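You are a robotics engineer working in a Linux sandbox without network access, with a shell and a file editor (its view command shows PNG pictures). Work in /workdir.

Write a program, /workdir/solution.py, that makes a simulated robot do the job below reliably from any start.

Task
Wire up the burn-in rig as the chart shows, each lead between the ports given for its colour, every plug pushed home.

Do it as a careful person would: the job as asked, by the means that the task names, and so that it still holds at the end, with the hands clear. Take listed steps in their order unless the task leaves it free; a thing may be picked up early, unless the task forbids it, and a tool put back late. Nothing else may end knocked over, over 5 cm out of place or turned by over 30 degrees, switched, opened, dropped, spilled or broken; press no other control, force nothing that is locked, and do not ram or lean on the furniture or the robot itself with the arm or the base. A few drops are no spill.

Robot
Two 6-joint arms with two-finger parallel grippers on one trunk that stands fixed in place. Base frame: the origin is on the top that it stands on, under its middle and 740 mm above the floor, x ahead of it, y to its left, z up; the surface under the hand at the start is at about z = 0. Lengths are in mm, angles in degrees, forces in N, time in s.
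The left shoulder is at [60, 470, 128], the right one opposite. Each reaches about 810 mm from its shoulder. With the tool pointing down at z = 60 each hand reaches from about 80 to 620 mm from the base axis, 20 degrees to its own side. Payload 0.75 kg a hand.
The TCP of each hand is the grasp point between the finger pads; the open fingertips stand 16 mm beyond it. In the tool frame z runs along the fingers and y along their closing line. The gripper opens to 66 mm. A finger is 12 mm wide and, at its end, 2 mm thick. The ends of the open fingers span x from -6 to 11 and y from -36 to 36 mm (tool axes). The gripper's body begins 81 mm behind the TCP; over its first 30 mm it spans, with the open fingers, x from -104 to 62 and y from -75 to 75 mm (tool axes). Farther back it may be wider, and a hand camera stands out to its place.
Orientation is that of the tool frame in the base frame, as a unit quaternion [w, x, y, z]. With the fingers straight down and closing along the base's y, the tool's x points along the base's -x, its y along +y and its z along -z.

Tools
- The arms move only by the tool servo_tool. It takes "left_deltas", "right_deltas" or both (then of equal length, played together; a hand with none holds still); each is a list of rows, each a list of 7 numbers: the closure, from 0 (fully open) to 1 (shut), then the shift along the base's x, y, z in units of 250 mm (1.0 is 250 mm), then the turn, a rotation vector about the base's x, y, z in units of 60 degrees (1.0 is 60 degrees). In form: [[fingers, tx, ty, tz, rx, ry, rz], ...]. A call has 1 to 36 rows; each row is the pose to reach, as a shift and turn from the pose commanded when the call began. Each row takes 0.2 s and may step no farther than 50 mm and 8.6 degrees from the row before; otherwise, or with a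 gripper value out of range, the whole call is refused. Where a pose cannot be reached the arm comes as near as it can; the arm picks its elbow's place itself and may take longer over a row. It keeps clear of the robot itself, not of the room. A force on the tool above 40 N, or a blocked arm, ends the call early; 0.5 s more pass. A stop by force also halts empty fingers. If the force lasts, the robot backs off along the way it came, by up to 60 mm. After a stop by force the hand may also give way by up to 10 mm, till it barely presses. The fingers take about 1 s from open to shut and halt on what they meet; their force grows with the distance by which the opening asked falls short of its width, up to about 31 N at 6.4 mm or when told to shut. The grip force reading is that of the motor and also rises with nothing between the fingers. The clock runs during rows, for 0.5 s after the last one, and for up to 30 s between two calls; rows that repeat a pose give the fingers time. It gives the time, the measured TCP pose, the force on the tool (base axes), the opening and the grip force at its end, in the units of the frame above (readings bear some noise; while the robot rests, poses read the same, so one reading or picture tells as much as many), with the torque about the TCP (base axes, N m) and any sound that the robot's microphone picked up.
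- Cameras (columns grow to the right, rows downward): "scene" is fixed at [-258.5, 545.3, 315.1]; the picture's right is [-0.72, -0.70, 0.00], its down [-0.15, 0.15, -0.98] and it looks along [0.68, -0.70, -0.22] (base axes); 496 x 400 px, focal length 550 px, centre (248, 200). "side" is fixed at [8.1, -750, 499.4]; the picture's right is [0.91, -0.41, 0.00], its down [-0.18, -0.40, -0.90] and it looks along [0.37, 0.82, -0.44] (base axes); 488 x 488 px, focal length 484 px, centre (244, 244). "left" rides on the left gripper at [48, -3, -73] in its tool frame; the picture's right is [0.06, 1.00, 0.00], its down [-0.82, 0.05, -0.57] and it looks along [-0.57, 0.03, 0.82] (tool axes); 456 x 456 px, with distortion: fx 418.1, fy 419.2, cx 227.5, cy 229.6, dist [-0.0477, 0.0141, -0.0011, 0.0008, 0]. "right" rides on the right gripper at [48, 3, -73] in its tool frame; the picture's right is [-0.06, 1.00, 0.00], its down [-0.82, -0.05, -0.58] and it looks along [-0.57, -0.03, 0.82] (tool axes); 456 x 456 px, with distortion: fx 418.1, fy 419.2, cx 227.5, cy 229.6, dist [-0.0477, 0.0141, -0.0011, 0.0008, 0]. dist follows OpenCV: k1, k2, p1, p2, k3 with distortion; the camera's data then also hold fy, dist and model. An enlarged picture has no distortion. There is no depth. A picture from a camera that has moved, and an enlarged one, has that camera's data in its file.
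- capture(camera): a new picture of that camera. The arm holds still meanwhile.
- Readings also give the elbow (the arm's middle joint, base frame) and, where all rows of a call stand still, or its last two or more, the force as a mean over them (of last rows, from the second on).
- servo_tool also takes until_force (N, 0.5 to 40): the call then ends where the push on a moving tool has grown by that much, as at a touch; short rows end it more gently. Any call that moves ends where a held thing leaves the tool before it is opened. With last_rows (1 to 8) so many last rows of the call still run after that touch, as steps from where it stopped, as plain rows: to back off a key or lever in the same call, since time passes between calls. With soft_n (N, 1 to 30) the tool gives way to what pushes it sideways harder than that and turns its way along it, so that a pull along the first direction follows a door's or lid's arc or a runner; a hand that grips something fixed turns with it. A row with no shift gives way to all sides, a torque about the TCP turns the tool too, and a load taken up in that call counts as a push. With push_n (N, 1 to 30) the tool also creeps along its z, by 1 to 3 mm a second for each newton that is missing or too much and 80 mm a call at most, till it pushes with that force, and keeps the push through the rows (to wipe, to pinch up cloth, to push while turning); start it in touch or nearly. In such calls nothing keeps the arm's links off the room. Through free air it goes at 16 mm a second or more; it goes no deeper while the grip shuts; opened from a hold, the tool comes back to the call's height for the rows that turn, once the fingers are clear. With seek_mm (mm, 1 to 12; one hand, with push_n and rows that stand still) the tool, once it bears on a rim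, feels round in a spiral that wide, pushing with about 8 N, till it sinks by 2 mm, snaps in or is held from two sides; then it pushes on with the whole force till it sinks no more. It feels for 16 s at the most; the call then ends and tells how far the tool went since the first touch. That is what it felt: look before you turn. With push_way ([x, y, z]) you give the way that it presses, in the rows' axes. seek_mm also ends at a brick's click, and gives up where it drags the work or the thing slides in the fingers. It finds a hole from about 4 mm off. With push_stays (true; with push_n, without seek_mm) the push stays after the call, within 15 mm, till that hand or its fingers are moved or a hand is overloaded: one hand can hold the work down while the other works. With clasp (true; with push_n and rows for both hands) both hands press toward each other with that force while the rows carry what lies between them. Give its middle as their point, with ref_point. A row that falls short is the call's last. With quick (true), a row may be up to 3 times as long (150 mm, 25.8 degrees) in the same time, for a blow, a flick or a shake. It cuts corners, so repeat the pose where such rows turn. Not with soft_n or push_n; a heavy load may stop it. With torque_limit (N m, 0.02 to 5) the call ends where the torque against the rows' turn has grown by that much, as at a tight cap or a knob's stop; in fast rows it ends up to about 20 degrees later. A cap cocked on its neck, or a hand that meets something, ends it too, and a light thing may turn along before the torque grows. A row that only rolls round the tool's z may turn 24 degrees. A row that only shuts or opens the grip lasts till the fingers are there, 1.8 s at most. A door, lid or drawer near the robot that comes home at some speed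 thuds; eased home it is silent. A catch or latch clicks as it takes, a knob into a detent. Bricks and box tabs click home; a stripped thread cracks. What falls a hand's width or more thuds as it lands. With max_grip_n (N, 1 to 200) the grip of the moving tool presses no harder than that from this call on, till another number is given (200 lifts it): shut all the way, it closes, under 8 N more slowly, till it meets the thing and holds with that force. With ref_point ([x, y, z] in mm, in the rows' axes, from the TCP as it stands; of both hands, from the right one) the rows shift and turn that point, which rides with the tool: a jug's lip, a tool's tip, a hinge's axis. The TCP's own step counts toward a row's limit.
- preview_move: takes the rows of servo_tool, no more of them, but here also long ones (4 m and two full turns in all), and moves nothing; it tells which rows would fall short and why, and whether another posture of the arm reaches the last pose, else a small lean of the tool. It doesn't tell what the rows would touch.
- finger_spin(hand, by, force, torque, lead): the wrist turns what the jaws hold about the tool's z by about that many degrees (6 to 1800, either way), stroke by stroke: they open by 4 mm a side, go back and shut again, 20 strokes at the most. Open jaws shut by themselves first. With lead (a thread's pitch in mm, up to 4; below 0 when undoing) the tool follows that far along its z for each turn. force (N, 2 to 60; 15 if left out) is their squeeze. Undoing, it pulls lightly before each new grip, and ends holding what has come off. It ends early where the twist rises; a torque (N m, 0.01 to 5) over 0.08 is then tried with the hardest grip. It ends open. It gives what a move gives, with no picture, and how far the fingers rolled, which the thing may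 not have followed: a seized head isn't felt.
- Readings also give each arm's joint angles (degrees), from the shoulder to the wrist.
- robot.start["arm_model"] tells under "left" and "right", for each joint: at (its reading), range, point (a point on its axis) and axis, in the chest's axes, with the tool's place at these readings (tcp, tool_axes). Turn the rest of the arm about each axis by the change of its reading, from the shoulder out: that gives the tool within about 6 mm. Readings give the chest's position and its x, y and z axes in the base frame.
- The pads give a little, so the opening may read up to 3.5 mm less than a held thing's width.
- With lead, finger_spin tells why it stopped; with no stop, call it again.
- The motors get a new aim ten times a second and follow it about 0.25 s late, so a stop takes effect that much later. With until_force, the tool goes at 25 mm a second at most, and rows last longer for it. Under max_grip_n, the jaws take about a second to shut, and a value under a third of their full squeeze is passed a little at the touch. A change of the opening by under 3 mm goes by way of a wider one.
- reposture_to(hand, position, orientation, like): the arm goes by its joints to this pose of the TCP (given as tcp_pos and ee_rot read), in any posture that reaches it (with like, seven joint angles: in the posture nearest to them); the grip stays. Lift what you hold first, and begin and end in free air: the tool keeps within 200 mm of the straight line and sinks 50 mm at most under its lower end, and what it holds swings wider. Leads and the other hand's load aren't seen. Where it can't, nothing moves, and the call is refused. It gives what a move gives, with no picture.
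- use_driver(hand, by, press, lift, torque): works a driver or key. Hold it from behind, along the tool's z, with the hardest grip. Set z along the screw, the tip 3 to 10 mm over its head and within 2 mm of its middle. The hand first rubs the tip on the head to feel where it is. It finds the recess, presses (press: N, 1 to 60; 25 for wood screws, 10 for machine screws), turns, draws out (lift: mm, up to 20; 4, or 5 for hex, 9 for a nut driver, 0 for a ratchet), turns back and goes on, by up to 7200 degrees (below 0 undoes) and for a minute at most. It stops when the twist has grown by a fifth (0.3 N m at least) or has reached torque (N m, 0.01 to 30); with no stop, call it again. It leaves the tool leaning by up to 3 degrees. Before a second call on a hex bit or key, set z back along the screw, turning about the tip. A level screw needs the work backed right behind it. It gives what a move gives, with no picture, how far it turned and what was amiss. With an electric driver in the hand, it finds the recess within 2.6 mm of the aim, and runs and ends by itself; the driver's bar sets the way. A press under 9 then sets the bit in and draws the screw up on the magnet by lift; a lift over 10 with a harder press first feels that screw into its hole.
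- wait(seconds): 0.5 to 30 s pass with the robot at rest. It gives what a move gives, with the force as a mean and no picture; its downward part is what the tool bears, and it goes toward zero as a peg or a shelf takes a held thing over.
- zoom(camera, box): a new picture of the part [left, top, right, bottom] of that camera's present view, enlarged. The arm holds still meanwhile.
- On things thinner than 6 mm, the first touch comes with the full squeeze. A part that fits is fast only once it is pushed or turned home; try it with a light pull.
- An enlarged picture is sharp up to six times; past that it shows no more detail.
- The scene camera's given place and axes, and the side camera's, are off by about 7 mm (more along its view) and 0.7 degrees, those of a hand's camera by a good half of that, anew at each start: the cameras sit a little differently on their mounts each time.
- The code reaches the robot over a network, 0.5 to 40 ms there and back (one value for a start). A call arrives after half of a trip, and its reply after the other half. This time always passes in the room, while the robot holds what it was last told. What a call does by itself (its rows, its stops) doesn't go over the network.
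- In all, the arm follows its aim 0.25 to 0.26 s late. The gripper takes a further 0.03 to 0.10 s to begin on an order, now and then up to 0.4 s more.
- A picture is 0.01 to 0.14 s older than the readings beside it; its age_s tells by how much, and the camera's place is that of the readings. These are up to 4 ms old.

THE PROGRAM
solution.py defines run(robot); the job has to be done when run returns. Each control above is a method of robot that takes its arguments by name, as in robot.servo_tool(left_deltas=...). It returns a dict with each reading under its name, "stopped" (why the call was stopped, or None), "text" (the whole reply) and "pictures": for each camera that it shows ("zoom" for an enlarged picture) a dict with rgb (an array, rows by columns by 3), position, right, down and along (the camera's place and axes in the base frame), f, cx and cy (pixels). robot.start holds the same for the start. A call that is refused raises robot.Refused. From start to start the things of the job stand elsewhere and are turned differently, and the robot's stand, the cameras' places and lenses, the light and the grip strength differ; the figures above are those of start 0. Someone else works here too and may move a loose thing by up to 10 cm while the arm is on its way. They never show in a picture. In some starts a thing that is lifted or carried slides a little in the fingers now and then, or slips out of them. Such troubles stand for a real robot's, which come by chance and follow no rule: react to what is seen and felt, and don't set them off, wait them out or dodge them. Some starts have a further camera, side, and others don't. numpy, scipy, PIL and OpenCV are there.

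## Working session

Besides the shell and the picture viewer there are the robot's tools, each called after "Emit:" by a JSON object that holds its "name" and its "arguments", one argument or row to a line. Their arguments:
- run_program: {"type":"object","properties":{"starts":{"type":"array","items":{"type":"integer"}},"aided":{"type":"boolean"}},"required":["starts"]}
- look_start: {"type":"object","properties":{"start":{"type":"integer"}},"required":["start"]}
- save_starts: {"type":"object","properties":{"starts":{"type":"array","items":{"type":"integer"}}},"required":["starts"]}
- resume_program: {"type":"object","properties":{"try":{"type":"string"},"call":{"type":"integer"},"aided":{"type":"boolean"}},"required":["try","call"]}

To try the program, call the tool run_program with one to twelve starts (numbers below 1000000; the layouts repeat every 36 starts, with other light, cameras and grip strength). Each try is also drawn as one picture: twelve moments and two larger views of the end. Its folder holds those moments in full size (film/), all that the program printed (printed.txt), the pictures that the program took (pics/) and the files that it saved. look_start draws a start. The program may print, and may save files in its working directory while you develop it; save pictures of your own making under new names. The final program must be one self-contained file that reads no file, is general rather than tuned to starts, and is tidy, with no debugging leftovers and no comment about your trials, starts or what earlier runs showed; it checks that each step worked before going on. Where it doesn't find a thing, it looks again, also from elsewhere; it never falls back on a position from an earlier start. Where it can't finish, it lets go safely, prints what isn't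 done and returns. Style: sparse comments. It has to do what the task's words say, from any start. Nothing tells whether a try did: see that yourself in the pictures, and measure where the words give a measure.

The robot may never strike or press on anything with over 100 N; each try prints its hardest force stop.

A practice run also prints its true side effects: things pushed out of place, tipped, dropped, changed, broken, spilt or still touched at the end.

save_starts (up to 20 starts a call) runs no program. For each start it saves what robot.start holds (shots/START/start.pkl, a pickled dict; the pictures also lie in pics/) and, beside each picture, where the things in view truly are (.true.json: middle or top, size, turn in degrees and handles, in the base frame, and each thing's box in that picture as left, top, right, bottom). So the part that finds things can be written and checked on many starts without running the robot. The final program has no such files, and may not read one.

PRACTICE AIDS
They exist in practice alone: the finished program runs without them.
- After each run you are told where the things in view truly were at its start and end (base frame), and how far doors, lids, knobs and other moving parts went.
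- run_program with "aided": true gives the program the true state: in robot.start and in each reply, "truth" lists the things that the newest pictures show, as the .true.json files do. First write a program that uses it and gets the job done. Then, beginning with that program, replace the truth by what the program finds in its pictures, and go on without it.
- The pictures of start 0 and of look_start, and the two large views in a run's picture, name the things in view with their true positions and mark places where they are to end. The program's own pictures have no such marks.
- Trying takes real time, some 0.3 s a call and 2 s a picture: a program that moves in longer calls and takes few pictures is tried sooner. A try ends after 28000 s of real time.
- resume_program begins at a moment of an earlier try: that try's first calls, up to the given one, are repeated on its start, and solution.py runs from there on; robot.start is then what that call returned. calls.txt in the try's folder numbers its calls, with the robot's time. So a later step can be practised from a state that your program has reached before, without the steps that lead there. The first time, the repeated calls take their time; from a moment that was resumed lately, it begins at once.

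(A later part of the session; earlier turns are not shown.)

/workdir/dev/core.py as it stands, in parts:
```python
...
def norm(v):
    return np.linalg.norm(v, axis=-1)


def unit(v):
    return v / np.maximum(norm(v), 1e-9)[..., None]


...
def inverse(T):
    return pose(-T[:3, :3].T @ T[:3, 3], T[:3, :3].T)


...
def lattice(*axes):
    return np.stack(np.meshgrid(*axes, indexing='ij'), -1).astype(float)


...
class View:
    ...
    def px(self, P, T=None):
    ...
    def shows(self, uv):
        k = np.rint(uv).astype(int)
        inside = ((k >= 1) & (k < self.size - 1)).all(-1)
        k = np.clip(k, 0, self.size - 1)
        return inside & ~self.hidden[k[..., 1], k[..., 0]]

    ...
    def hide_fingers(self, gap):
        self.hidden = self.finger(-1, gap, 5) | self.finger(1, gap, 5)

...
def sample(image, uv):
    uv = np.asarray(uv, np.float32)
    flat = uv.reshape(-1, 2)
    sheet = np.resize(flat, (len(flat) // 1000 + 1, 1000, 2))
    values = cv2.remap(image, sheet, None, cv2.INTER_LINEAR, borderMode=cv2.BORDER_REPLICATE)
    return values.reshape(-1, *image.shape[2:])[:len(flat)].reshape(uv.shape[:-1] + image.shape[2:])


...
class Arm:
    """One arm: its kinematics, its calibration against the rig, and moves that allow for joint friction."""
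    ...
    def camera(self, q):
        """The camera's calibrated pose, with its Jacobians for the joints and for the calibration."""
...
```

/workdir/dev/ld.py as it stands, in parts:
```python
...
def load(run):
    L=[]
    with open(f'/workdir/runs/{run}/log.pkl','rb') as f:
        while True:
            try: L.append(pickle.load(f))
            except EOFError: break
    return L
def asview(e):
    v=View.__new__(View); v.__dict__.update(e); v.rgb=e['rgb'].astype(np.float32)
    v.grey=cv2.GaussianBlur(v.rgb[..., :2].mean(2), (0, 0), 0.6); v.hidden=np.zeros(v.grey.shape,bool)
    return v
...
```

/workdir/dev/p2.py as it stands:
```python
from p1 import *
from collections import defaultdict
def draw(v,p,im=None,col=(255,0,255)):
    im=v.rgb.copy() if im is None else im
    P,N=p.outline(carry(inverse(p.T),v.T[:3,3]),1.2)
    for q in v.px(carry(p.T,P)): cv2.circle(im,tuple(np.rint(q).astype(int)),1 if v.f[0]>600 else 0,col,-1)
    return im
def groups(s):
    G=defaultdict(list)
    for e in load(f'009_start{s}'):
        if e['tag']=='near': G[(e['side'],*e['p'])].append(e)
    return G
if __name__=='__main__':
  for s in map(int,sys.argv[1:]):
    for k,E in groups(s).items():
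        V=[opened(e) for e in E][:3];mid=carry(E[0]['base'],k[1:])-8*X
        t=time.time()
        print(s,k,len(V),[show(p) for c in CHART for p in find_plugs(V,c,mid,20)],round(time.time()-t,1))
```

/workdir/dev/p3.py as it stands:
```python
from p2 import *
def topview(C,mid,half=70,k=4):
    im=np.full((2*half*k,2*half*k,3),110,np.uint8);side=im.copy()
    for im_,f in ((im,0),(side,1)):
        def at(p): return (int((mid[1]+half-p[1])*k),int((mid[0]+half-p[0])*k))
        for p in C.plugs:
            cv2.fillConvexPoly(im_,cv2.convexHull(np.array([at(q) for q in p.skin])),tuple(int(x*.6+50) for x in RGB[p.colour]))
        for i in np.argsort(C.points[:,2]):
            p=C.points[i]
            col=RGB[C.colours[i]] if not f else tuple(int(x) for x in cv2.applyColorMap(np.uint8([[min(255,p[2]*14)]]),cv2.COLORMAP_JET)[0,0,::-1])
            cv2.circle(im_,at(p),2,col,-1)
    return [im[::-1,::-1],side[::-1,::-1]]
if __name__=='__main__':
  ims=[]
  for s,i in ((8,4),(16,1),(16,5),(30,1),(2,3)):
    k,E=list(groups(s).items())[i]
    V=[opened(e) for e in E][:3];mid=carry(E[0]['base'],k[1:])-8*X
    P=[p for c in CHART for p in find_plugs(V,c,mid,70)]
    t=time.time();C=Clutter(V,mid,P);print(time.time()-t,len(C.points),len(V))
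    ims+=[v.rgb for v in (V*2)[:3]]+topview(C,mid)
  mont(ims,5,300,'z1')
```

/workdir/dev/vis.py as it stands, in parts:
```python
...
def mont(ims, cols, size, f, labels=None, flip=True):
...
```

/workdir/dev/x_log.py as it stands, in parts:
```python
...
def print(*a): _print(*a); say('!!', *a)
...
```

Emit:
{"name": "run_program", "arguments": {
  "starts": [3,4,5,6,9,10,12,13,14,15,18,20],
  "aided": true
}}

```text
start 3: the program ran to its end; ended at 45 s after 27 calls; force stops 0; side effects: none; picture: runs/012_start3/film.png
truly, at the start (base frame, mm): black lead middle [252.0, 173.0, 4.0]; black plug middle [369.0, 133.0, 6.0], turned -122.0 degrees; black plug middle [341.0, 99.0, 6.0], turned -113.0 degrees; red lead middle [309.0, -59.0, 2.0]; red plug middle [428.0, -79.0, 5.0], turned -111.0 degrees; red plug middle [413.0, -122.0, 5.0], turned -111.0 degrees; yellow lead middle [299.0, 182.0, 4.0]; yellow plug middle [401.0, 241.0, 5.0], turned -76.0 degrees; yellow plug middle [419.0, 197.0, 5.0], turned -71.0 degrees; blue lead middle [226.0, -209.0, 2.0]; blue plug middle [328.0, -146.0, 5.0], turned -69.0 degrees; blue plug middle [346.0, -188.0, 5.0], turned -69.0 degrees; green lead middle [254.0, 44.0, 2.0]; green plug middle [371.0, 11.0, 5.0], turned -117.0 degrees; green plug middle [350.0, -31.0, 5.0], turned -117.0 degrees; white lead middle [268.0, -317.0, 2.0]
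truly, at the end (base frame, mm): black lead middle [252.0, 173.0, 4.0]; black plug middle [369.0, 133.0, 6.0], turned -122.0 degrees; black plug middle [341.0, 99.0, 6.0], turned -113.0 degrees; red lead middle [309.0, -59.0, 2.0]; red plug middle [428.0, -79.0, 5.0], turned -111.0 degrees; red plug middle [413.0, -122.0, 5.0], turned -111.0 degrees; yellow lead middle [299.0, 182.0, 4.0]; yellow plug middle [401.0, 241.0, 5.0], turned -76.0 degrees; yellow plug middle [419.0, 197.0, 5.0], turned -71.0 degrees; blue lead middle [226.0, -209.0, 2.0]; blue plug middle [328.0, -146.0, 5.0], turned -69.0 degrees; blue plug middle [346.0, -188.0, 5.0], turned -69.0 degrees; green lead middle [254.0, 44.0, 2.0]; green plug middle [371.0, 11.0, 5.0], turned -117.0 degrees; green plug middle [350.0, -31.0, 5.0], turned -117.0 degrees; white lead middle [268.0, -317.0, 2.0]

start 4: the program ran to its end; ended at 45 s after 27 calls; force stops 0; side effects: none; picture: runs/012_start4/film.png
truly, at the start (base frame, mm): black lead middle [280.0, 70.0, 2.0]; black plug middle [398.0, 89.0, 6.0], turned -92.0 degrees; black plug middle [397.0, 43.0, 6.0], turned -92.0 degrees; red lead middle [258.0, -194.0, 2.0]; red plug middle [361.0, -127.0, 5.0], turned -65.0 degrees; red plug middle [374.0, -170.0, 5.0], turned -68.0 degrees; yellow lead middle [249.0, 239.0, 2.0]; yellow plug middle [362.0, 204.0, 5.0], turned -119.0 degrees; yellow plug middle [341.0, 163.0, 5.0], turned -119.0 degrees; blue lead middle [261.0, -276.0, 2.0]; blue plug middle [368.0, -238.0, 5.0], turned -84.0 degrees; blue plug middle [386.0, -277.0, 5.0], turned -89.0 degrees; green lead middle [287.0, -47.0, 2.0]; green plug middle [407.0, -24.0, 5.0], turned -90.0 degrees; green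 plug middle [407.0, -70.0, 5.0], turned -90.0 degrees; white lead middle [304.0, -412.0, 2.0]
truly, at the end (base frame, mm): black lead middle [280.0, 70.0, 2.0]; black plug middle [398.0, 89.0, 6.0], turned -92.0 degrees; black plug middle [397.0, 43.0, 6.0], turned -92.0 degrees; red lead middle [258.0, -194.0, 2.0]; red plug middle [361.0, -127.0, 5.0], turned -65.0 degrees; red plug middle [374.0, -170.0, 5.0], turned -68.0 degrees; yellow lead middle [249.0, 239.0, 2.0]; yellow plug middle [362.0, 204.0, 5.0], turned -119.0 degrees; yellow plug middle [341.0, 163.0, 5.0], turned -119.0 degrees; blue lead middle [261.0, -276.0, 2.0]; blue plug middle [368.0, -238.0, 5.0], turned -84.0 degrees; blue plug middle [386.0, -277.0, 5.0], turned -89.0 degrees; green lead middle [287.0, -47.0, 2.0]; green plug middle [407.0, -24.0, 5.0], turned -90.0 degrees; green plug middle [407.0, -70.0, 5.0], turned -90.0 degrees; white lead middle [304.0, -412.0, 2.0]

start 5: the program ran to its end; ended at 45 s after 27 calls; force stops 0; side effects: none; picture: runs/012_start5/film.png
truly, at the start (base frame, mm): black lead middle [236.0, 124.0, 2.0]; black plug middle [352.0, 94.0, 6.0], turned -116.0 degrees; black plug middle [332.0, 52.0, 6.0], turned -116.0 degrees; red lead middle [219.0, -137.0, 2.0]; red plug middle [336.0, -107.0, 5.0], turned -87.0 degrees; red plug middle [339.0, -153.0, 5.0], turned -87.0 degrees; yellow lead middle [281.0, 269.0, 2.0]; yellow plug middle [395.0, 234.0, 5.0], turned -118.0 degrees; yellow plug middle [374.0, 193.0, 5.0], turned -118.0 degrees; blue lead middle [140.0, -273.0, 2.0]; blue plug middle [241.0, -206.0, 5.0], turned -68.0 degrees; blue plug middle [259.0, -249.0, 5.0], turned -68.0 degrees; green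 lead middle [244.0, -33.0, 2.0]; green plug middle [362.0, -4.0, 5.0], turned -87.0 degrees; green plug middle [364.0, -50.0, 5.0], turned -87.0 degrees; white lead middle [258.0, -322.0, 2.0]
truly, at the end (base frame, mm): black lead middle [236.0, 124.0, 2.0]; black plug middle [352.0, 94.0, 6.0], turned -116.0 degrees; black plug middle [332.0, 52.0, 6.0], turned -116.0 degrees; red lead middle [219.0, -137.0, 2.0]; red plug middle [336.0, -107.0, 5.0], turned -87.0 degrees; red plug middle [339.0, -153.0, 5.0], turned -87.0 degrees; yellow lead middle [281.0, 269.0, 2.0]; yellow plug middle [395.0, 234.0, 5.0], turned -118.0 degrees; yellow plug middle [374.0, 193.0, 5.0], turned -118.0 degrees; blue lead middle [140.0, -273.0, 2.0]; blue plug middle [241.0, -206.0, 5.0], turned -68.0 degrees; blue plug middle [259.0, -249.0, 5.0], turned -68.0 degrees; green lead middle [244.0, -33.0, 2.0]; green plug middle [362.0, -4.0, 5.0], turned -87.0 degrees; green plug middle [364.0, -50.0, 5.0], turned -87.0 degrees; white lead middle [258.0, -322.0, 2.0]

start 6: the program ran to its end; ended at 45 s after 27 calls; force stops 0; side effects: none; picture: runs/012_start6/film.png
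truly, at the start (base frame, mm): black lead middle [245.0, 66.0, 2.0]; black plug middle [369.0, 64.0, 6.0], turned -93.0 degrees; black plug middle [353.0, 24.0, 6.0], turned -102.0 degrees; red lead middle [245.0, -161.0, 3.0]; red plug middle [358.0, -117.0, 5.0], turned -79.0 degrees; red plug middle [366.0, -163.0, 5.0], turned -81.0 degrees; yellow lead middle [239.0, 129.0, 3.0]; yellow plug middle [345.0, 176.0, 5.0], turned -73.0 degrees; yellow plug middle [360.0, 133.0, 5.0], turned -79.0 degrees; blue lead middle [312.0, -205.0, 2.0]; blue plug middle [427.0, -164.0, 5.0], turned -84.0 degrees; blue plug middle [432.0, -210.0, 5.0], turned -84.0 degrees; green lead middle [304.0, -131.0, 2.0]; green plug middle [411.0, -72.0, 5.0], turned -72.0 degrees; green plug middle [425.0, -116.0, 5.0], turned -72.0 degrees; white lead middle [253.0, -270.0, 2.0]
truly, at the end (base frame, mm): black lead middle [245.0, 66.0, 2.0]; black plug middle [369.0, 64.0, 6.0], turned -93.0 degrees; black plug middle [353.0, 24.0, 6.0], turned -102.0 degrees; red lead middle [245.0, -161.0, 3.0]; red plug middle [358.0, -117.0, 5.0], turned -79.0 degrees; red plug middle [366.0, -163.0, 5.0], turned -81.0 degrees; yellow lead middle [239.0, 129.0, 3.0]; yellow plug middle [345.0, 176.0, 5.0], turned -73.0 degrees; yellow plug middle [360.0, 133.0, 5.0], turned -79.0 degrees; blue lead middle [312.0, -205.0, 2.0]; blue plug middle [427.0, -164.0, 5.0], turned -84.0 degrees; blue plug middle [432.0, -210.0, 5.0], turned -84.0 degrees; green lead middle [304.0, -131.0, 2.0]; green plug middle [411.0, -72.0, 5.0], turned -72.0 degrees; green plug middle [425.0, -116.0, 5.0], turned -72.0 degrees; white lead middle [253.0, -270.0, 2.0]

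start 9: the program ran to its end; ended at 46 s after 27 calls; force stops 0; side effects: none; picture: runs/012_start9/film.png
truly, at the start (base frame, mm): black lead middle [290.0, 166.0, 2.0]; black plug middle [410.0, 175.0, 6.0], turned -97.0 degrees; black plug middle [404.0, 130.0, 6.0], turned -97.0 degrees; red lead middle [268.0, -113.0, 4.0]; red plug middle [363.0, -51.0, 5.0], turned -55.0 degrees; red plug middle [390.0, -88.0, 5.0], turned -56.0 degrees; yellow lead middle [266.0, 236.0, 2.0]; yellow plug middle [380.0, 271.0, 5.0], turned -84.0 degrees; yellow plug middle [385.0, 225.0, 5.0], turned -84.0 degrees; blue lead middle [191.0, -144.0, 2.0]; blue plug middle [312.0, -139.0, 5.0], turned -99.0 degrees; blue plug middle [306.0, -184.0, 5.0], turned -99.0 degrees; green lead middle [205.0, 80.0, 2.0]; green plug middle [322.0, 115.0, 5.0], turned -84.0 degrees; green plug middle [327.0, 69.0, 5.0], turned -84.0 degrees; white lead middle [228.0, -266.0, 2.0]
truly, at the end (base frame, mm): black lead middle [290.0, 166.0, 2.0]; black plug middle [410.0, 175.0, 6.0], turned -97.0 degrees; black plug middle [404.0, 130.0, 6.0], turned -97.0 degrees; red lead middle [268.0, -113.0, 4.0]; red plug middle [363.0, -51.0, 5.0], turned -55.0 degrees; red plug middle [390.0, -88.0, 5.0], turned -56.0 degrees; yellow lead middle [266.0, 236.0, 2.0]; yellow plug middle [380.0, 271.0, 5.0], turned -84.0 degrees; yellow plug middle [385.0, 225.0, 5.0], turned -84.0 degrees; blue lead middle [191.0, -144.0, 2.0]; blue plug middle [312.0, -139.0, 5.0], turned -99.0 degrees; blue plug middle [306.0, -184.0, 5.0], turned -99.0 degrees; green lead middle [205.0, 80.0, 2.0]; green plug middle [322.0, 115.0, 5.0], turned -84.0 degrees; green plug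 middle [327.0, 69.0, 5.0], turned -84.0 degrees; white lead middle [228.0, -266.0, 2.0]

start 10: the program ran to its end; ended at 46 s after 27 calls; force stops 0; side effects: none; picture: runs/012_start10/film.png
truly, at the start (base frame, mm): black lead middle [290.0, 99.0, 2.0]; black plug middle [410.0, 101.0, 6.0], turned -100.0 degrees; black plug middle [402.0, 56.0, 6.0], turned -100.0 degrees; red lead middle [254.0, -143.0, 3.0]; red plug middle [368.0, -101.0, 5.0], turned -81.0 degrees; red plug middle [375.0, -147.0, 5.0], turned -80.0 degrees; yellow lead middle [320.0, 216.0, 2.0]; yellow plug middle [437.0, 233.0, 5.0], turned -93.0 degrees; yellow plug middle [435.0, 187.0, 5.0], turned -93.0 degrees; blue lead middle [310.0, -186.0, 2.0]; blue plug middle [431.0, -191.0, 5.0], turned -98.0 degrees; blue plug middle [421.0, -235.0, 5.0], turned -104.0 degrees; green lead middle [225.0, 32.0, 2.0]; green plug middle [345.0, 9.0, 5.0], turned -112.0 degrees; green plug middle [328.0, -33.0, 5.0], turned -112.0 degrees; white lead middle [251.0, -330.0, 2.0]
truly, at the end (base frame, mm): black lead middle [290.0, 99.0, 2.0]; black plug middle [410.0, 101.0, 6.0], turned -100.0 degrees; black plug middle [402.0, 56.0, 6.0], turned -100.0 degrees; red lead middle [254.0, -143.0, 3.0]; red plug middle [368.0, -101.0, 5.0], turned -81.0 degrees; red plug middle [375.0, -147.0, 5.0], turned -80.0 degrees; yellow lead middle [320.0, 216.0, 2.0]; yellow plug middle [437.0, 233.0, 5.0], turned -93.0 degrees; yellow plug middle [435.0, 187.0, 5.0], turned -93.0 degrees; blue lead middle [310.0, -186.0, 2.0]; blue plug middle [431.0, -191.0, 5.0], turned -98.0 degrees; blue plug middle [421.0, -235.0, 5.0], turned -104.0 degrees; green lead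 middle [225.0, 32.0, 2.0]; green plug middle [345.0, 9.0, 5.0], turned -112.0 degrees; green plug middle [328.0, -33.0, 5.0], turned -112.0 degrees; white lead middle [251.0, -330.0, 2.0]

start 12: the program ran to its end; ended at 45 s after 27 calls; force stops 0; side effects: none; picture: runs/012_start12/film.png
truly, at the start (base frame, mm): black lead middle [301.0, 70.0, 2.0]; black plug middle [421.0, 77.0, 6.0], turned -98.0 degrees; black plug middle [415.0, 31.0, 6.0], turned -98.0 degrees; red lead middle [288.0, -140.0, 2.0]; red plug middle [408.0, -130.0, 5.0], turned -92.0 degrees; red plug middle [405.0, -176.0, 5.0], turned -97.0 degrees; yellow lead middle [315.0, 208.0, 2.0]; yellow plug middle [430.0, 178.0, 5.0], turned -116.0 degrees; yellow plug middle [410.0, 136.0, 5.0], turned -116.0 degrees; blue lead middle [212.0, -241.0, 4.0]; blue plug middle [322.0, -189.0, 5.0], turned -75.0 degrees; blue plug middle [331.0, -232.0, 5.0], turned -77.0 degrees; green lead middle [234.0, -83.0, 3.0]; green plug middle [336.0, -18.0, 5.0], turned -66.0 degrees; green plug middle [354.0, -60.0, 5.0], turned -70.0 degrees; white lead middle [225.0, -239.0, 4.0]
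truly, at the end (base frame, mm): black lead middle [301.0, 70.0, 2.0]; black plug middle [421.0, 77.0, 6.0], turned -98.0 degrees; black plug middle [415.0, 31.0, 6.0], turned -98.0 degrees; red lead middle [288.0, -140.0, 2.0]; red plug middle [408.0, -130.0, 5.0], turned -92.0 degrees; red plug middle [405.0, -176.0, 5.0], turned -97.0 degrees; yellow lead middle [315.0, 208.0, 2.0]; yellow plug middle [430.0, 178.0, 5.0], turned -116.0 degrees; yellow plug middle [410.0, 136.0, 5.0], turned -116.0 degrees; blue lead middle [212.0, -241.0, 4.0]; blue plug middle [322.0, -189.0, 5.0], turned -75.0 degrees; blue plug middle [331.0, -232.0, 5.0], turned -77.0 degrees; green lead middle [234.0, -83.0, 3.0]; green plug middle [336.0, -18.0, 5.0], turned -66.0 degrees; green plug middle [354.0, -60.0, 5.0], turned -70.0 degrees; white lead middle [225.0, -239.0, 4.0]

start 13: the program ran to its end; ended at 45 s after 27 calls; force stops 0; side effects: none; picture: runs/012_start13/film.png
truly, at the start (base frame, mm): black lead middle [257.0, -17.0, 2.0]; black plug middle [345.0, 66.0, 6.0], turned -58.0 degrees; black plug middle [369.0, 27.0, 6.0], turned -58.0 degrees; red lead middle [214.0, -143.0, 2.0]; red plug middle [331.0, -111.0, 5.0], turned -86.0 degrees; red plug middle [335.0, -157.0, 5.0], turned -86.0 degrees; yellow lead middle [300.0, 118.0, 2.0]; yellow plug middle [377.0, 208.0, 5.0], turned -52.0 degrees; yellow plug middle [407.0, 173.0, 5.0], turned -52.0 degrees; blue lead middle [236.0, -252.0, 2.0]; blue plug middle [354.0, -231.0, 5.0], turned -91.0 degrees; blue plug middle [354.0, -277.0, 5.0], turned -91.0 degrees; green lead middle [256.0, -83.0, 4.0]; green plug middle [364.0, -37.0, 5.0], turned -80.0 degrees; green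 plug middle [381.0, -76.0, 5.0], turned -82.0 degrees; white lead middle [196.0, -316.0, 2.0]
truly, at the end (base frame, mm): black lead middle [257.0, -17.0, 2.0]; black plug middle [345.0, 66.0, 6.0], turned -58.0 degrees; black plug middle [369.0, 27.0, 6.0], turned -58.0 degrees; red lead middle [214.0, -143.0, 2.0]; red plug middle [331.0, -111.0, 5.0], turned -86.0 degrees; red plug middle [335.0, -157.0, 5.0], turned -86.0 degrees; yellow lead middle [300.0, 118.0, 2.0]; yellow plug middle [377.0, 208.0, 5.0], turned -52.0 degrees; yellow plug middle [407.0, 173.0, 5.0], turned -52.0 degrees; blue lead middle [236.0, -252.0, 2.0]; blue plug middle [354.0, -231.0, 5.0], turned -91.0 degrees; blue plug middle [354.0, -277.0, 5.0], turned -91.0 degrees; green lead middle [256.0, -83.0, 4.0]; green plug middle [364.0, -37.0, 5.0], turned -80.0 degrees; green plug middle [381.0, -76.0, 5.0], turned -82.0 degrees; white lead middle [196.0, -316.0, 2.0]

start 14: the program ran to its end; ended at 45 s after 27 calls; force stops 0; side effects: none; picture: runs/012_start14/film.png
truly, at the start (base frame, mm): black lead middle [309.0, 126.0, 2.0]; black plug middle [429.0, 130.0, 6.0], turned -99.0 degrees; black plug middle [422.0, 84.0, 6.0], turned -99.0 degrees; red lead middle [180.0, -65.0, 2.0]; red plug middle [296.0, -30.0, 5.0], turned -85.0 degrees; red plug middle [301.0, -76.0, 5.0], turned -85.0 degrees; yellow lead middle [291.0, 282.0, 2.0]; yellow plug middle [406.0, 253.0, 5.0], turned -115.0 degrees; yellow plug middle [387.0, 211.0, 5.0], turned -115.0 degrees; blue lead middle [299.0, -170.0, 2.0]; blue plug middle [417.0, -144.0, 5.0], turned -89.0 degrees; blue plug middle [419.0, -190.0, 5.0], turned -89.0 degrees; green lead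 middle [309.0, 6.0, 2.0]; green plug middle [429.0, -7.0, 5.0], turned -104.0 degrees; green plug middle [417.0, -52.0, 5.0], turned -104.0 degrees; white lead middle [292.0, -262.0, 2.0]
truly, at the end (base frame, mm): black lead middle [309.0, 126.0, 2.0]; black plug middle [429.0, 130.0, 6.0], turned -99.0 degrees; black plug middle [422.0, 84.0, 6.0], turned -99.0 degrees; red lead middle [180.0, -65.0, 2.0]; red plug middle [296.0, -30.0, 5.0], turned -85.0 degrees; red plug middle [301.0, -76.0, 5.0], turned -85.0 degrees; yellow lead middle [291.0, 282.0, 2.0]; yellow plug middle [406.0, 253.0, 5.0], turned -115.0 degrees; yellow plug middle [387.0, 211.0, 5.0], turned -115.0 degrees; blue lead middle [299.0, -170.0, 2.0]; blue plug middle [417.0, -144.0, 5.0], turned -89.0 degrees; blue plug middle [419.0, -190.0, 5.0], turned -89.0 degrees; green lead middle [309.0, 6.0, 2.0]; green plug middle [429.0, -7.0, 5.0], turned -104.0 degrees; green plug middle [417.0, -52.0, 5.0], turned -104.0 degrees; white lead middle [292.0, -262.0, 2.0]

start 15: the program ran to its end; ended at 45 s after 27 calls; force stops 0; side effects: none; picture: runs/012_start15/film.png
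truly, at the start (base frame, mm): black lead middle [258.0, 75.0, 2.0]; black plug middle [367.0, 127.0, 6.0], turned -76.0 degrees; black plug middle [378.0, 82.0, 6.0], turned -76.0 degrees; red lead middle [316.0, -79.0, 2.0]; red plug middle [435.0, -63.0, 5.0], turned -93.0 degrees; red plug middle [433.0, -109.0, 5.0], turned -94.0 degrees; yellow lead middle [236.0, 237.0, 2.0]; yellow plug middle [353.0, 223.0, 5.0], turned -108.0 degrees; yellow plug middle [340.0, 179.0, 5.0], turned -108.0 degrees; blue lead middle [225.0, -205.0, 3.0]; blue plug middle [326.0, -138.0, 5.0], turned -68.0 degrees; blue plug middle [342.0, -180.0, 5.0], turned -73.0 degrees; green lead middle [279.0, 1.0, 2.0]; green plug middle [396.0, 37.0, 5.0], turned -83.0 degrees; green plug middle [401.0, -9.0, 5.0], turned -83.0 degrees; white lead middle [239.0, -262.0, 3.0]
truly, at the end (base frame, mm): black lead middle [258.0, 75.0, 2.0]; black plug middle [367.0, 127.0, 6.0], turned -76.0 degrees; black plug middle [378.0, 82.0, 6.0], turned -76.0 degrees; red lead middle [316.0, -79.0, 2.0]; red plug middle [435.0, -63.0, 5.0], turned -93.0 degrees; red plug middle [433.0, -109.0, 5.0], turned -94.0 degrees; yellow lead middle [236.0, 237.0, 2.0]; yellow plug middle [353.0, 223.0, 5.0], turned -108.0 degrees; yellow plug middle [340.0, 179.0, 5.0], turned -108.0 degrees; blue lead middle [225.0, -205.0, 3.0]; blue plug middle [326.0, -138.0, 5.0], turned -68.0 degrees; blue plug middle [342.0, -180.0, 5.0], turned -73.0 degrees; green lead middle [279.0, 1.0, 2.0]; green plug middle [396.0, 37.0, 5.0], turned -83.0 degrees; green plug middle [401.0, -9.0, 5.0], turned -83.0 degrees; white lead middle [239.0, -262.0, 3.0]

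start 18: the program ran to its end; ended at 45 s after 27 calls; force stops 0; side effects: none; picture: runs/012_start18/film.png
truly, at the start (base frame, mm): black lead middle [209.0, 61.0, 2.0]; black plug middle [327.0, 43.0, 6.0], turned -110.0 degrees; black plug middle [312.0, 0.0, 6.0], turned -110.0 degrees; red lead middle [187.0, -218.0, 5.0]; red plug middle [288.0, -155.0, 5.0], turned -73.0 degrees; red plug middle [308.0, -197.0, 5.0], turned -68.0 degrees; yellow lead middle [191.0, 177.0, 2.0]; yellow plug middle [307.0, 154.0, 5.0], turned -112.0 degrees; yellow plug middle [290.0, 111.0, 5.0], turned -112.0 degrees; blue lead middle [262.0, -226.0, 2.0]; blue plug middle [378.0, -261.0, 5.0], turned -118.0 degrees; blue plug middle [357.0, -302.0, 5.0], turned -116.0 degrees; green lead middle [237.0, -116.0, 2.0]; green plug middle [345.0, -60.0, 5.0], turned -74.0 degrees; green plug middle [358.0, -104.0, 5.0], turned -74.0 degrees; white lead middle [140.0, -266.0, 3.0]
truly, at the end (base frame, mm): black lead middle [209.0, 61.0, 2.0]; black plug middle [327.0, 43.0, 6.0], turned -110.0 degrees; black plug middle [312.0, 0.0, 6.0], turned -110.0 degrees; red lead middle [187.0, -218.0, 5.0]; red plug middle [288.0, -155.0, 5.0], turned -73.0 degrees; red plug middle [308.0, -197.0, 5.0], turned -68.0 degrees; yellow lead middle [191.0, 177.0, 2.0]; yellow plug middle [307.0, 154.0, 5.0], turned -112.0 degrees; yellow plug middle [290.0, 111.0, 5.0], turned -112.0 degrees; blue lead middle [262.0, -226.0, 2.0]; blue plug middle [378.0, -261.0, 5.0], turned -118.0 degrees; blue plug middle [357.0, -302.0, 5.0], turned -116.0 degrees; green lead middle [237.0, -116.0, 2.0]; green plug middle [345.0, -60.0, 5.0], turned -74.0 degrees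; green plug middle [358.0, -104.0, 5.0], turned -74.0 degrees; white lead middle [140.0, -266.0, 3.0]

start 20: the program ran to its end; ended at 46 s after 27 calls; force stops 0; side effects: none; picture: runs/012_start20/film.png
truly, at the start (base frame, mm): black lead middle [256.0, 101.0, 3.0]; black plug middle [373.0, 108.0, 6.0], turned -94.0 degrees; black plug middle [371.0, 62.0, 6.0], turned -100.0 degrees; red lead middle [264.0, -158.0, 4.0]; red plug middle [369.0, -95.0, 5.0], turned -70.0 degrees; red plug middle [383.0, -139.0, 5.0], turned -68.0 degrees; yellow lead middle [267.0, 163.0, 3.0]; yellow plug middle [370.0, 221.0, 5.0], turned -72.0 degrees; yellow plug middle [385.0, 178.0, 5.0], turned -72.0 degrees; blue lead middle [226.0, -186.0, 2.0]; blue plug middle [343.0, -211.0, 5.0], turned -108.0 degrees; blue plug middle [329.0, -253.0, 5.0], turned -112.0 degrees; green lead middle [236.0, -27.0, 2.0]; green plug middle [357.0, -12.0, 5.0], turned -94.0 degrees; green plug middle [354.0, -58.0, 5.0], turned -94.0 degrees; white lead middle [275.0, -310.0, 2.0]
truly, at the end (base frame, mm): black lead middle [256.0, 101.0, 3.0]; black plug middle [373.0, 108.0, 6.0], turned -94.0 degrees; black plug middle [371.0, 62.0, 6.0], turned -100.0 degrees; red lead middle [264.0, -158.0, 4.0]; red plug middle [369.0, -95.0, 5.0], turned -70.0 degrees; red plug middle [383.0, -139.0, 5.0], turned -68.0 degrees; yellow lead middle [267.0, 163.0, 3.0]; yellow plug middle [370.0, 221.0, 5.0], turned -72.0 degrees; yellow plug middle [385.0, 178.0, 5.0], turned -72.0 degrees; blue lead middle [226.0, -186.0, 2.0]; blue plug middle [343.0, -211.0, 5.0], turned -108.0 degrees; blue plug middle [329.0, -253.0, 5.0], turned -112.0 degrees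; green lead middle [236.0, -27.0, 2.0]; green plug middle [357.0, -12.0, 5.0], turned -94.0 degrees; green plug middle [354.0, -58.0, 5.0], turned -94.0 degrees; white lead middle [275.0, -310.0, 2.0]
```

```bash
cd /workdir; grep -h 'left\|right\|False' runs/012_*/say.txt | cut -c1-120; cd dev; cat > q3.py <<'E'
from p3 import *
def surveyed(s):
    A=load(f'012_start{s}'); arms=[]
    for d in A[-1]['arms']:
        a=Arm.__new__(Arm); a.__dict__.update(d); arms.append(a)
    V=[]
    for e in A[2:-1]:
        a=arms[e['side']=='right']; v=asview(e); v.T=a.camera(v.q)[0]; v.hand=v.T@inverse(a.camera_in_hand); v.hide_fingers(66); V.append(v)
    return arms,V
def mosaic(V,z=2):
    g=lattice(np.arange(-430,20),np.arange(-440,460),[z])[:,:,0]; t=0;w=1e-9
    for v in V:
        uv=v.px(g); k=v.shows(uv)*(unit(v.T[:3,3]-g)[...,2]/norm(v.T[:3,3]-g)*300)**12
        t=t+sample(v.balanced,uv)*k[...,None]; w=w+k
    return t/w[...,None]*90
S=[3, 4, 5, 6, 9, 10, 12, 13, 14, 15, 18, 20]
if __name__=='__main__':
    mont([mosaic(surveyed(s)[1]) for s in S],3,(660,330),'sv',S)
E
python3 q3.py
```

```text
[22s v7] left 6 [-466.4   83.5   -1.9   -0.1   -0.8    0.7] [ 5.  -4.5 -2.2  0.4  0.1 -0.3]
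[42s v13] right 6 [-481.6   84.9    1.3   -0.2    0.1    0.9] [-0.7 -3.4 -6.4  0.   0.1  0.2]
[21s v7] left 6 [-466.8   82.8    1.    -0.3   -0.2   -0.4] [ 4.5 -1.9 -3.1  0.1  0.2  0.2]
[41s v13] right 6 [-468.7   83.3    1.8    0.2   -0.2    0.1] [ 6.5  0.6 -8.4  0.3  0.1  0. ]
[21s v7] left 6 [-469.3   82.4   -0.7   -0.3    0.3   -0. ] [ 0.9 -2.6 -0.8  0.   0.1  0.1]
[42s v13] right 6 [-459.3   82.6   -1.4    0.1   -0.6   -1.2] [ 1.1  1.8  2.5 -0.2  0.1  0.1]
[21s v7] left 6 [-465.6   32.9   -1.    -0.3    0.2    0.8] [-1.8  2.4  7.2  0.1  0.1  0.1]
[42s v13] right 6 [-454.8   30.5    2.4    0.3   -0.3   -1.6] [-0.6 -3.1  2.2  0.3  0.3  0.2]
[21s v7] left 6 [-471.4   34.3   -1.5   -0.2   -0.4    0.2] [ 1.9  1.1 -2.4 -0.1  0.   0.5]
[42s v13] right 6 [-480.2   32.8   -0.6   -0.4    0.1    0.9] [ 1.4  2.7 -1.4  0.2  0.2 -0.3]
[21s v7] left 6 [-412.3  132.6    0.4   -0.1   -0.2   -0.2] [-0.4 -2.2 -0.8 -0.   0.1 -0.3]
[42s v13] right 6 [-430.5  132.8    1.1   -0.1    0.1    0.5] [ 4.5 -2.4 -4.8 -0.  -0.   0.2]
[22s v7] left 6 [-460.2   82.     1.4   -0.5    0.2    0.1] [-3.  -1.6  1.  -0.  -0.2 -0.1]
[42s v13] right 6 [-462.8   83.4    3.8    0.3    0.    -0.7] [ 1.6  2.4 -1.  -0.6  0.3  0.1]
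[21s v7] left 6 [-474.9   32.1   -1.3   -0.2   -0.3   -0.7] [-1.7  2.4  5.9  0.5  0.1 -0.8]
[42s v13] right 6 [-482.4   33.5   -3.6   -0.3    0.     0.6] [-2.4 -0.9  6.  -0.4  0.2  0.1]
[21s v7] left 6 [-464.8   82.4   -1.5   -0.2   -0.5   -0. ] [ 1.9 -1.1  0.6  0.6  0.2 -0.3]
[41s v13] right 6 [-483.8   83.2   -1.5   -0.3   -0.1    0.3] [ 3.7 -4.8 -3.4 -0.3 -0.   0.2]
[21s v7] left 6 [-416.6   82.1   -1.4   -0.2   -0.2   -0.4] [-2.4 -2.2  2.3  0.3  0.2 -0.1]
[41s v13] right 6 [-429.    84.    -2.2   -0.3   -0.5    1. ] [ 0.8  1.2 -1.1  0.1  0.1  0.1]
[21s v7] left 6 [-466.2   82.9   -0.6   -0.2   -0.6   -0.2] [-1.2 -0.1 -1.9  0.5 -0.4 -0. ]
[42s v13] right 6 [-450.1   80.8   -0.3    0.1   -0.7   -1.3] [-3.5 -0.8 -0.4 -0.1  0.2  0.1]
[22s v7] left 6 [-455.5   33.3    1.    -0.3   -0.3    0.3] [ 2.1  4.7 -2.5 -0.1  0.2 -0.1]
[43s v13] right 6 [-465.    33.1    1.7    0.1   -0.5   -0. ] [-0.1  1.7  2.1  0.2 -0.2  0.6]
```

View /workdir/v/sv.png

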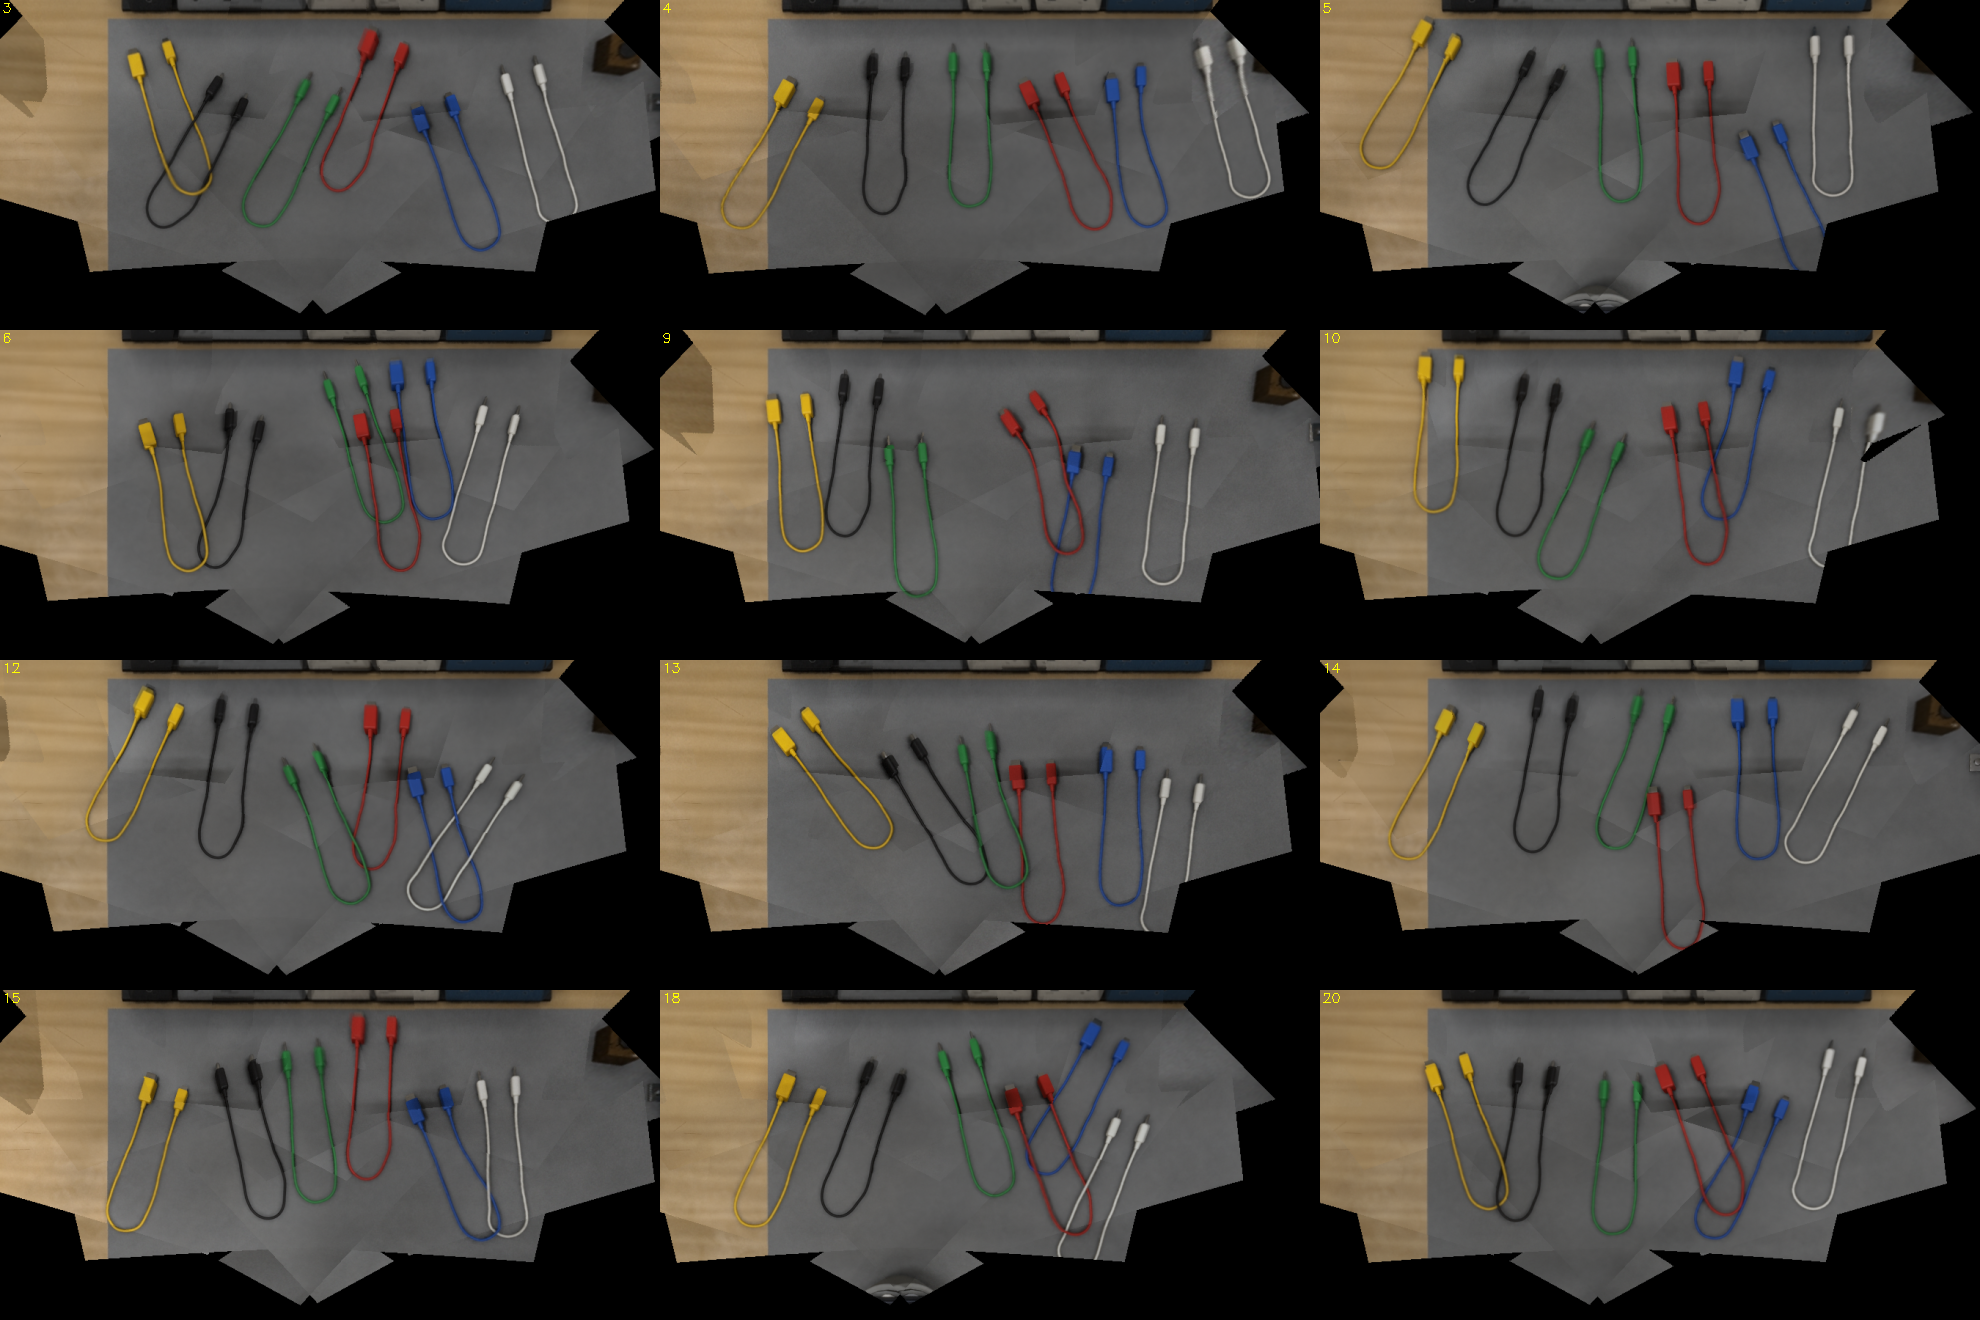

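```bash
cd /workdir; python3 -c "
import cv2,numpy as np,glob
a=[cv2.imread(f) for f in ['start0/pics/000_scene.png',sorted(glob.glob('runs/011_start8/film/*'))[-1],sorted(glob.glob('runs/012_start18/film/*'))[-1]]]
print([i.shape for i in a])
cv2.imwrite('v/sv.png',np.hstack([cv2.resize(i,None,fx=480/i.shape[0],fy=480/i.shape[0]) for i in a]))"
```

```text
[(400, 496, 3), (400, 640, 3), (400, 640, 3)]
```

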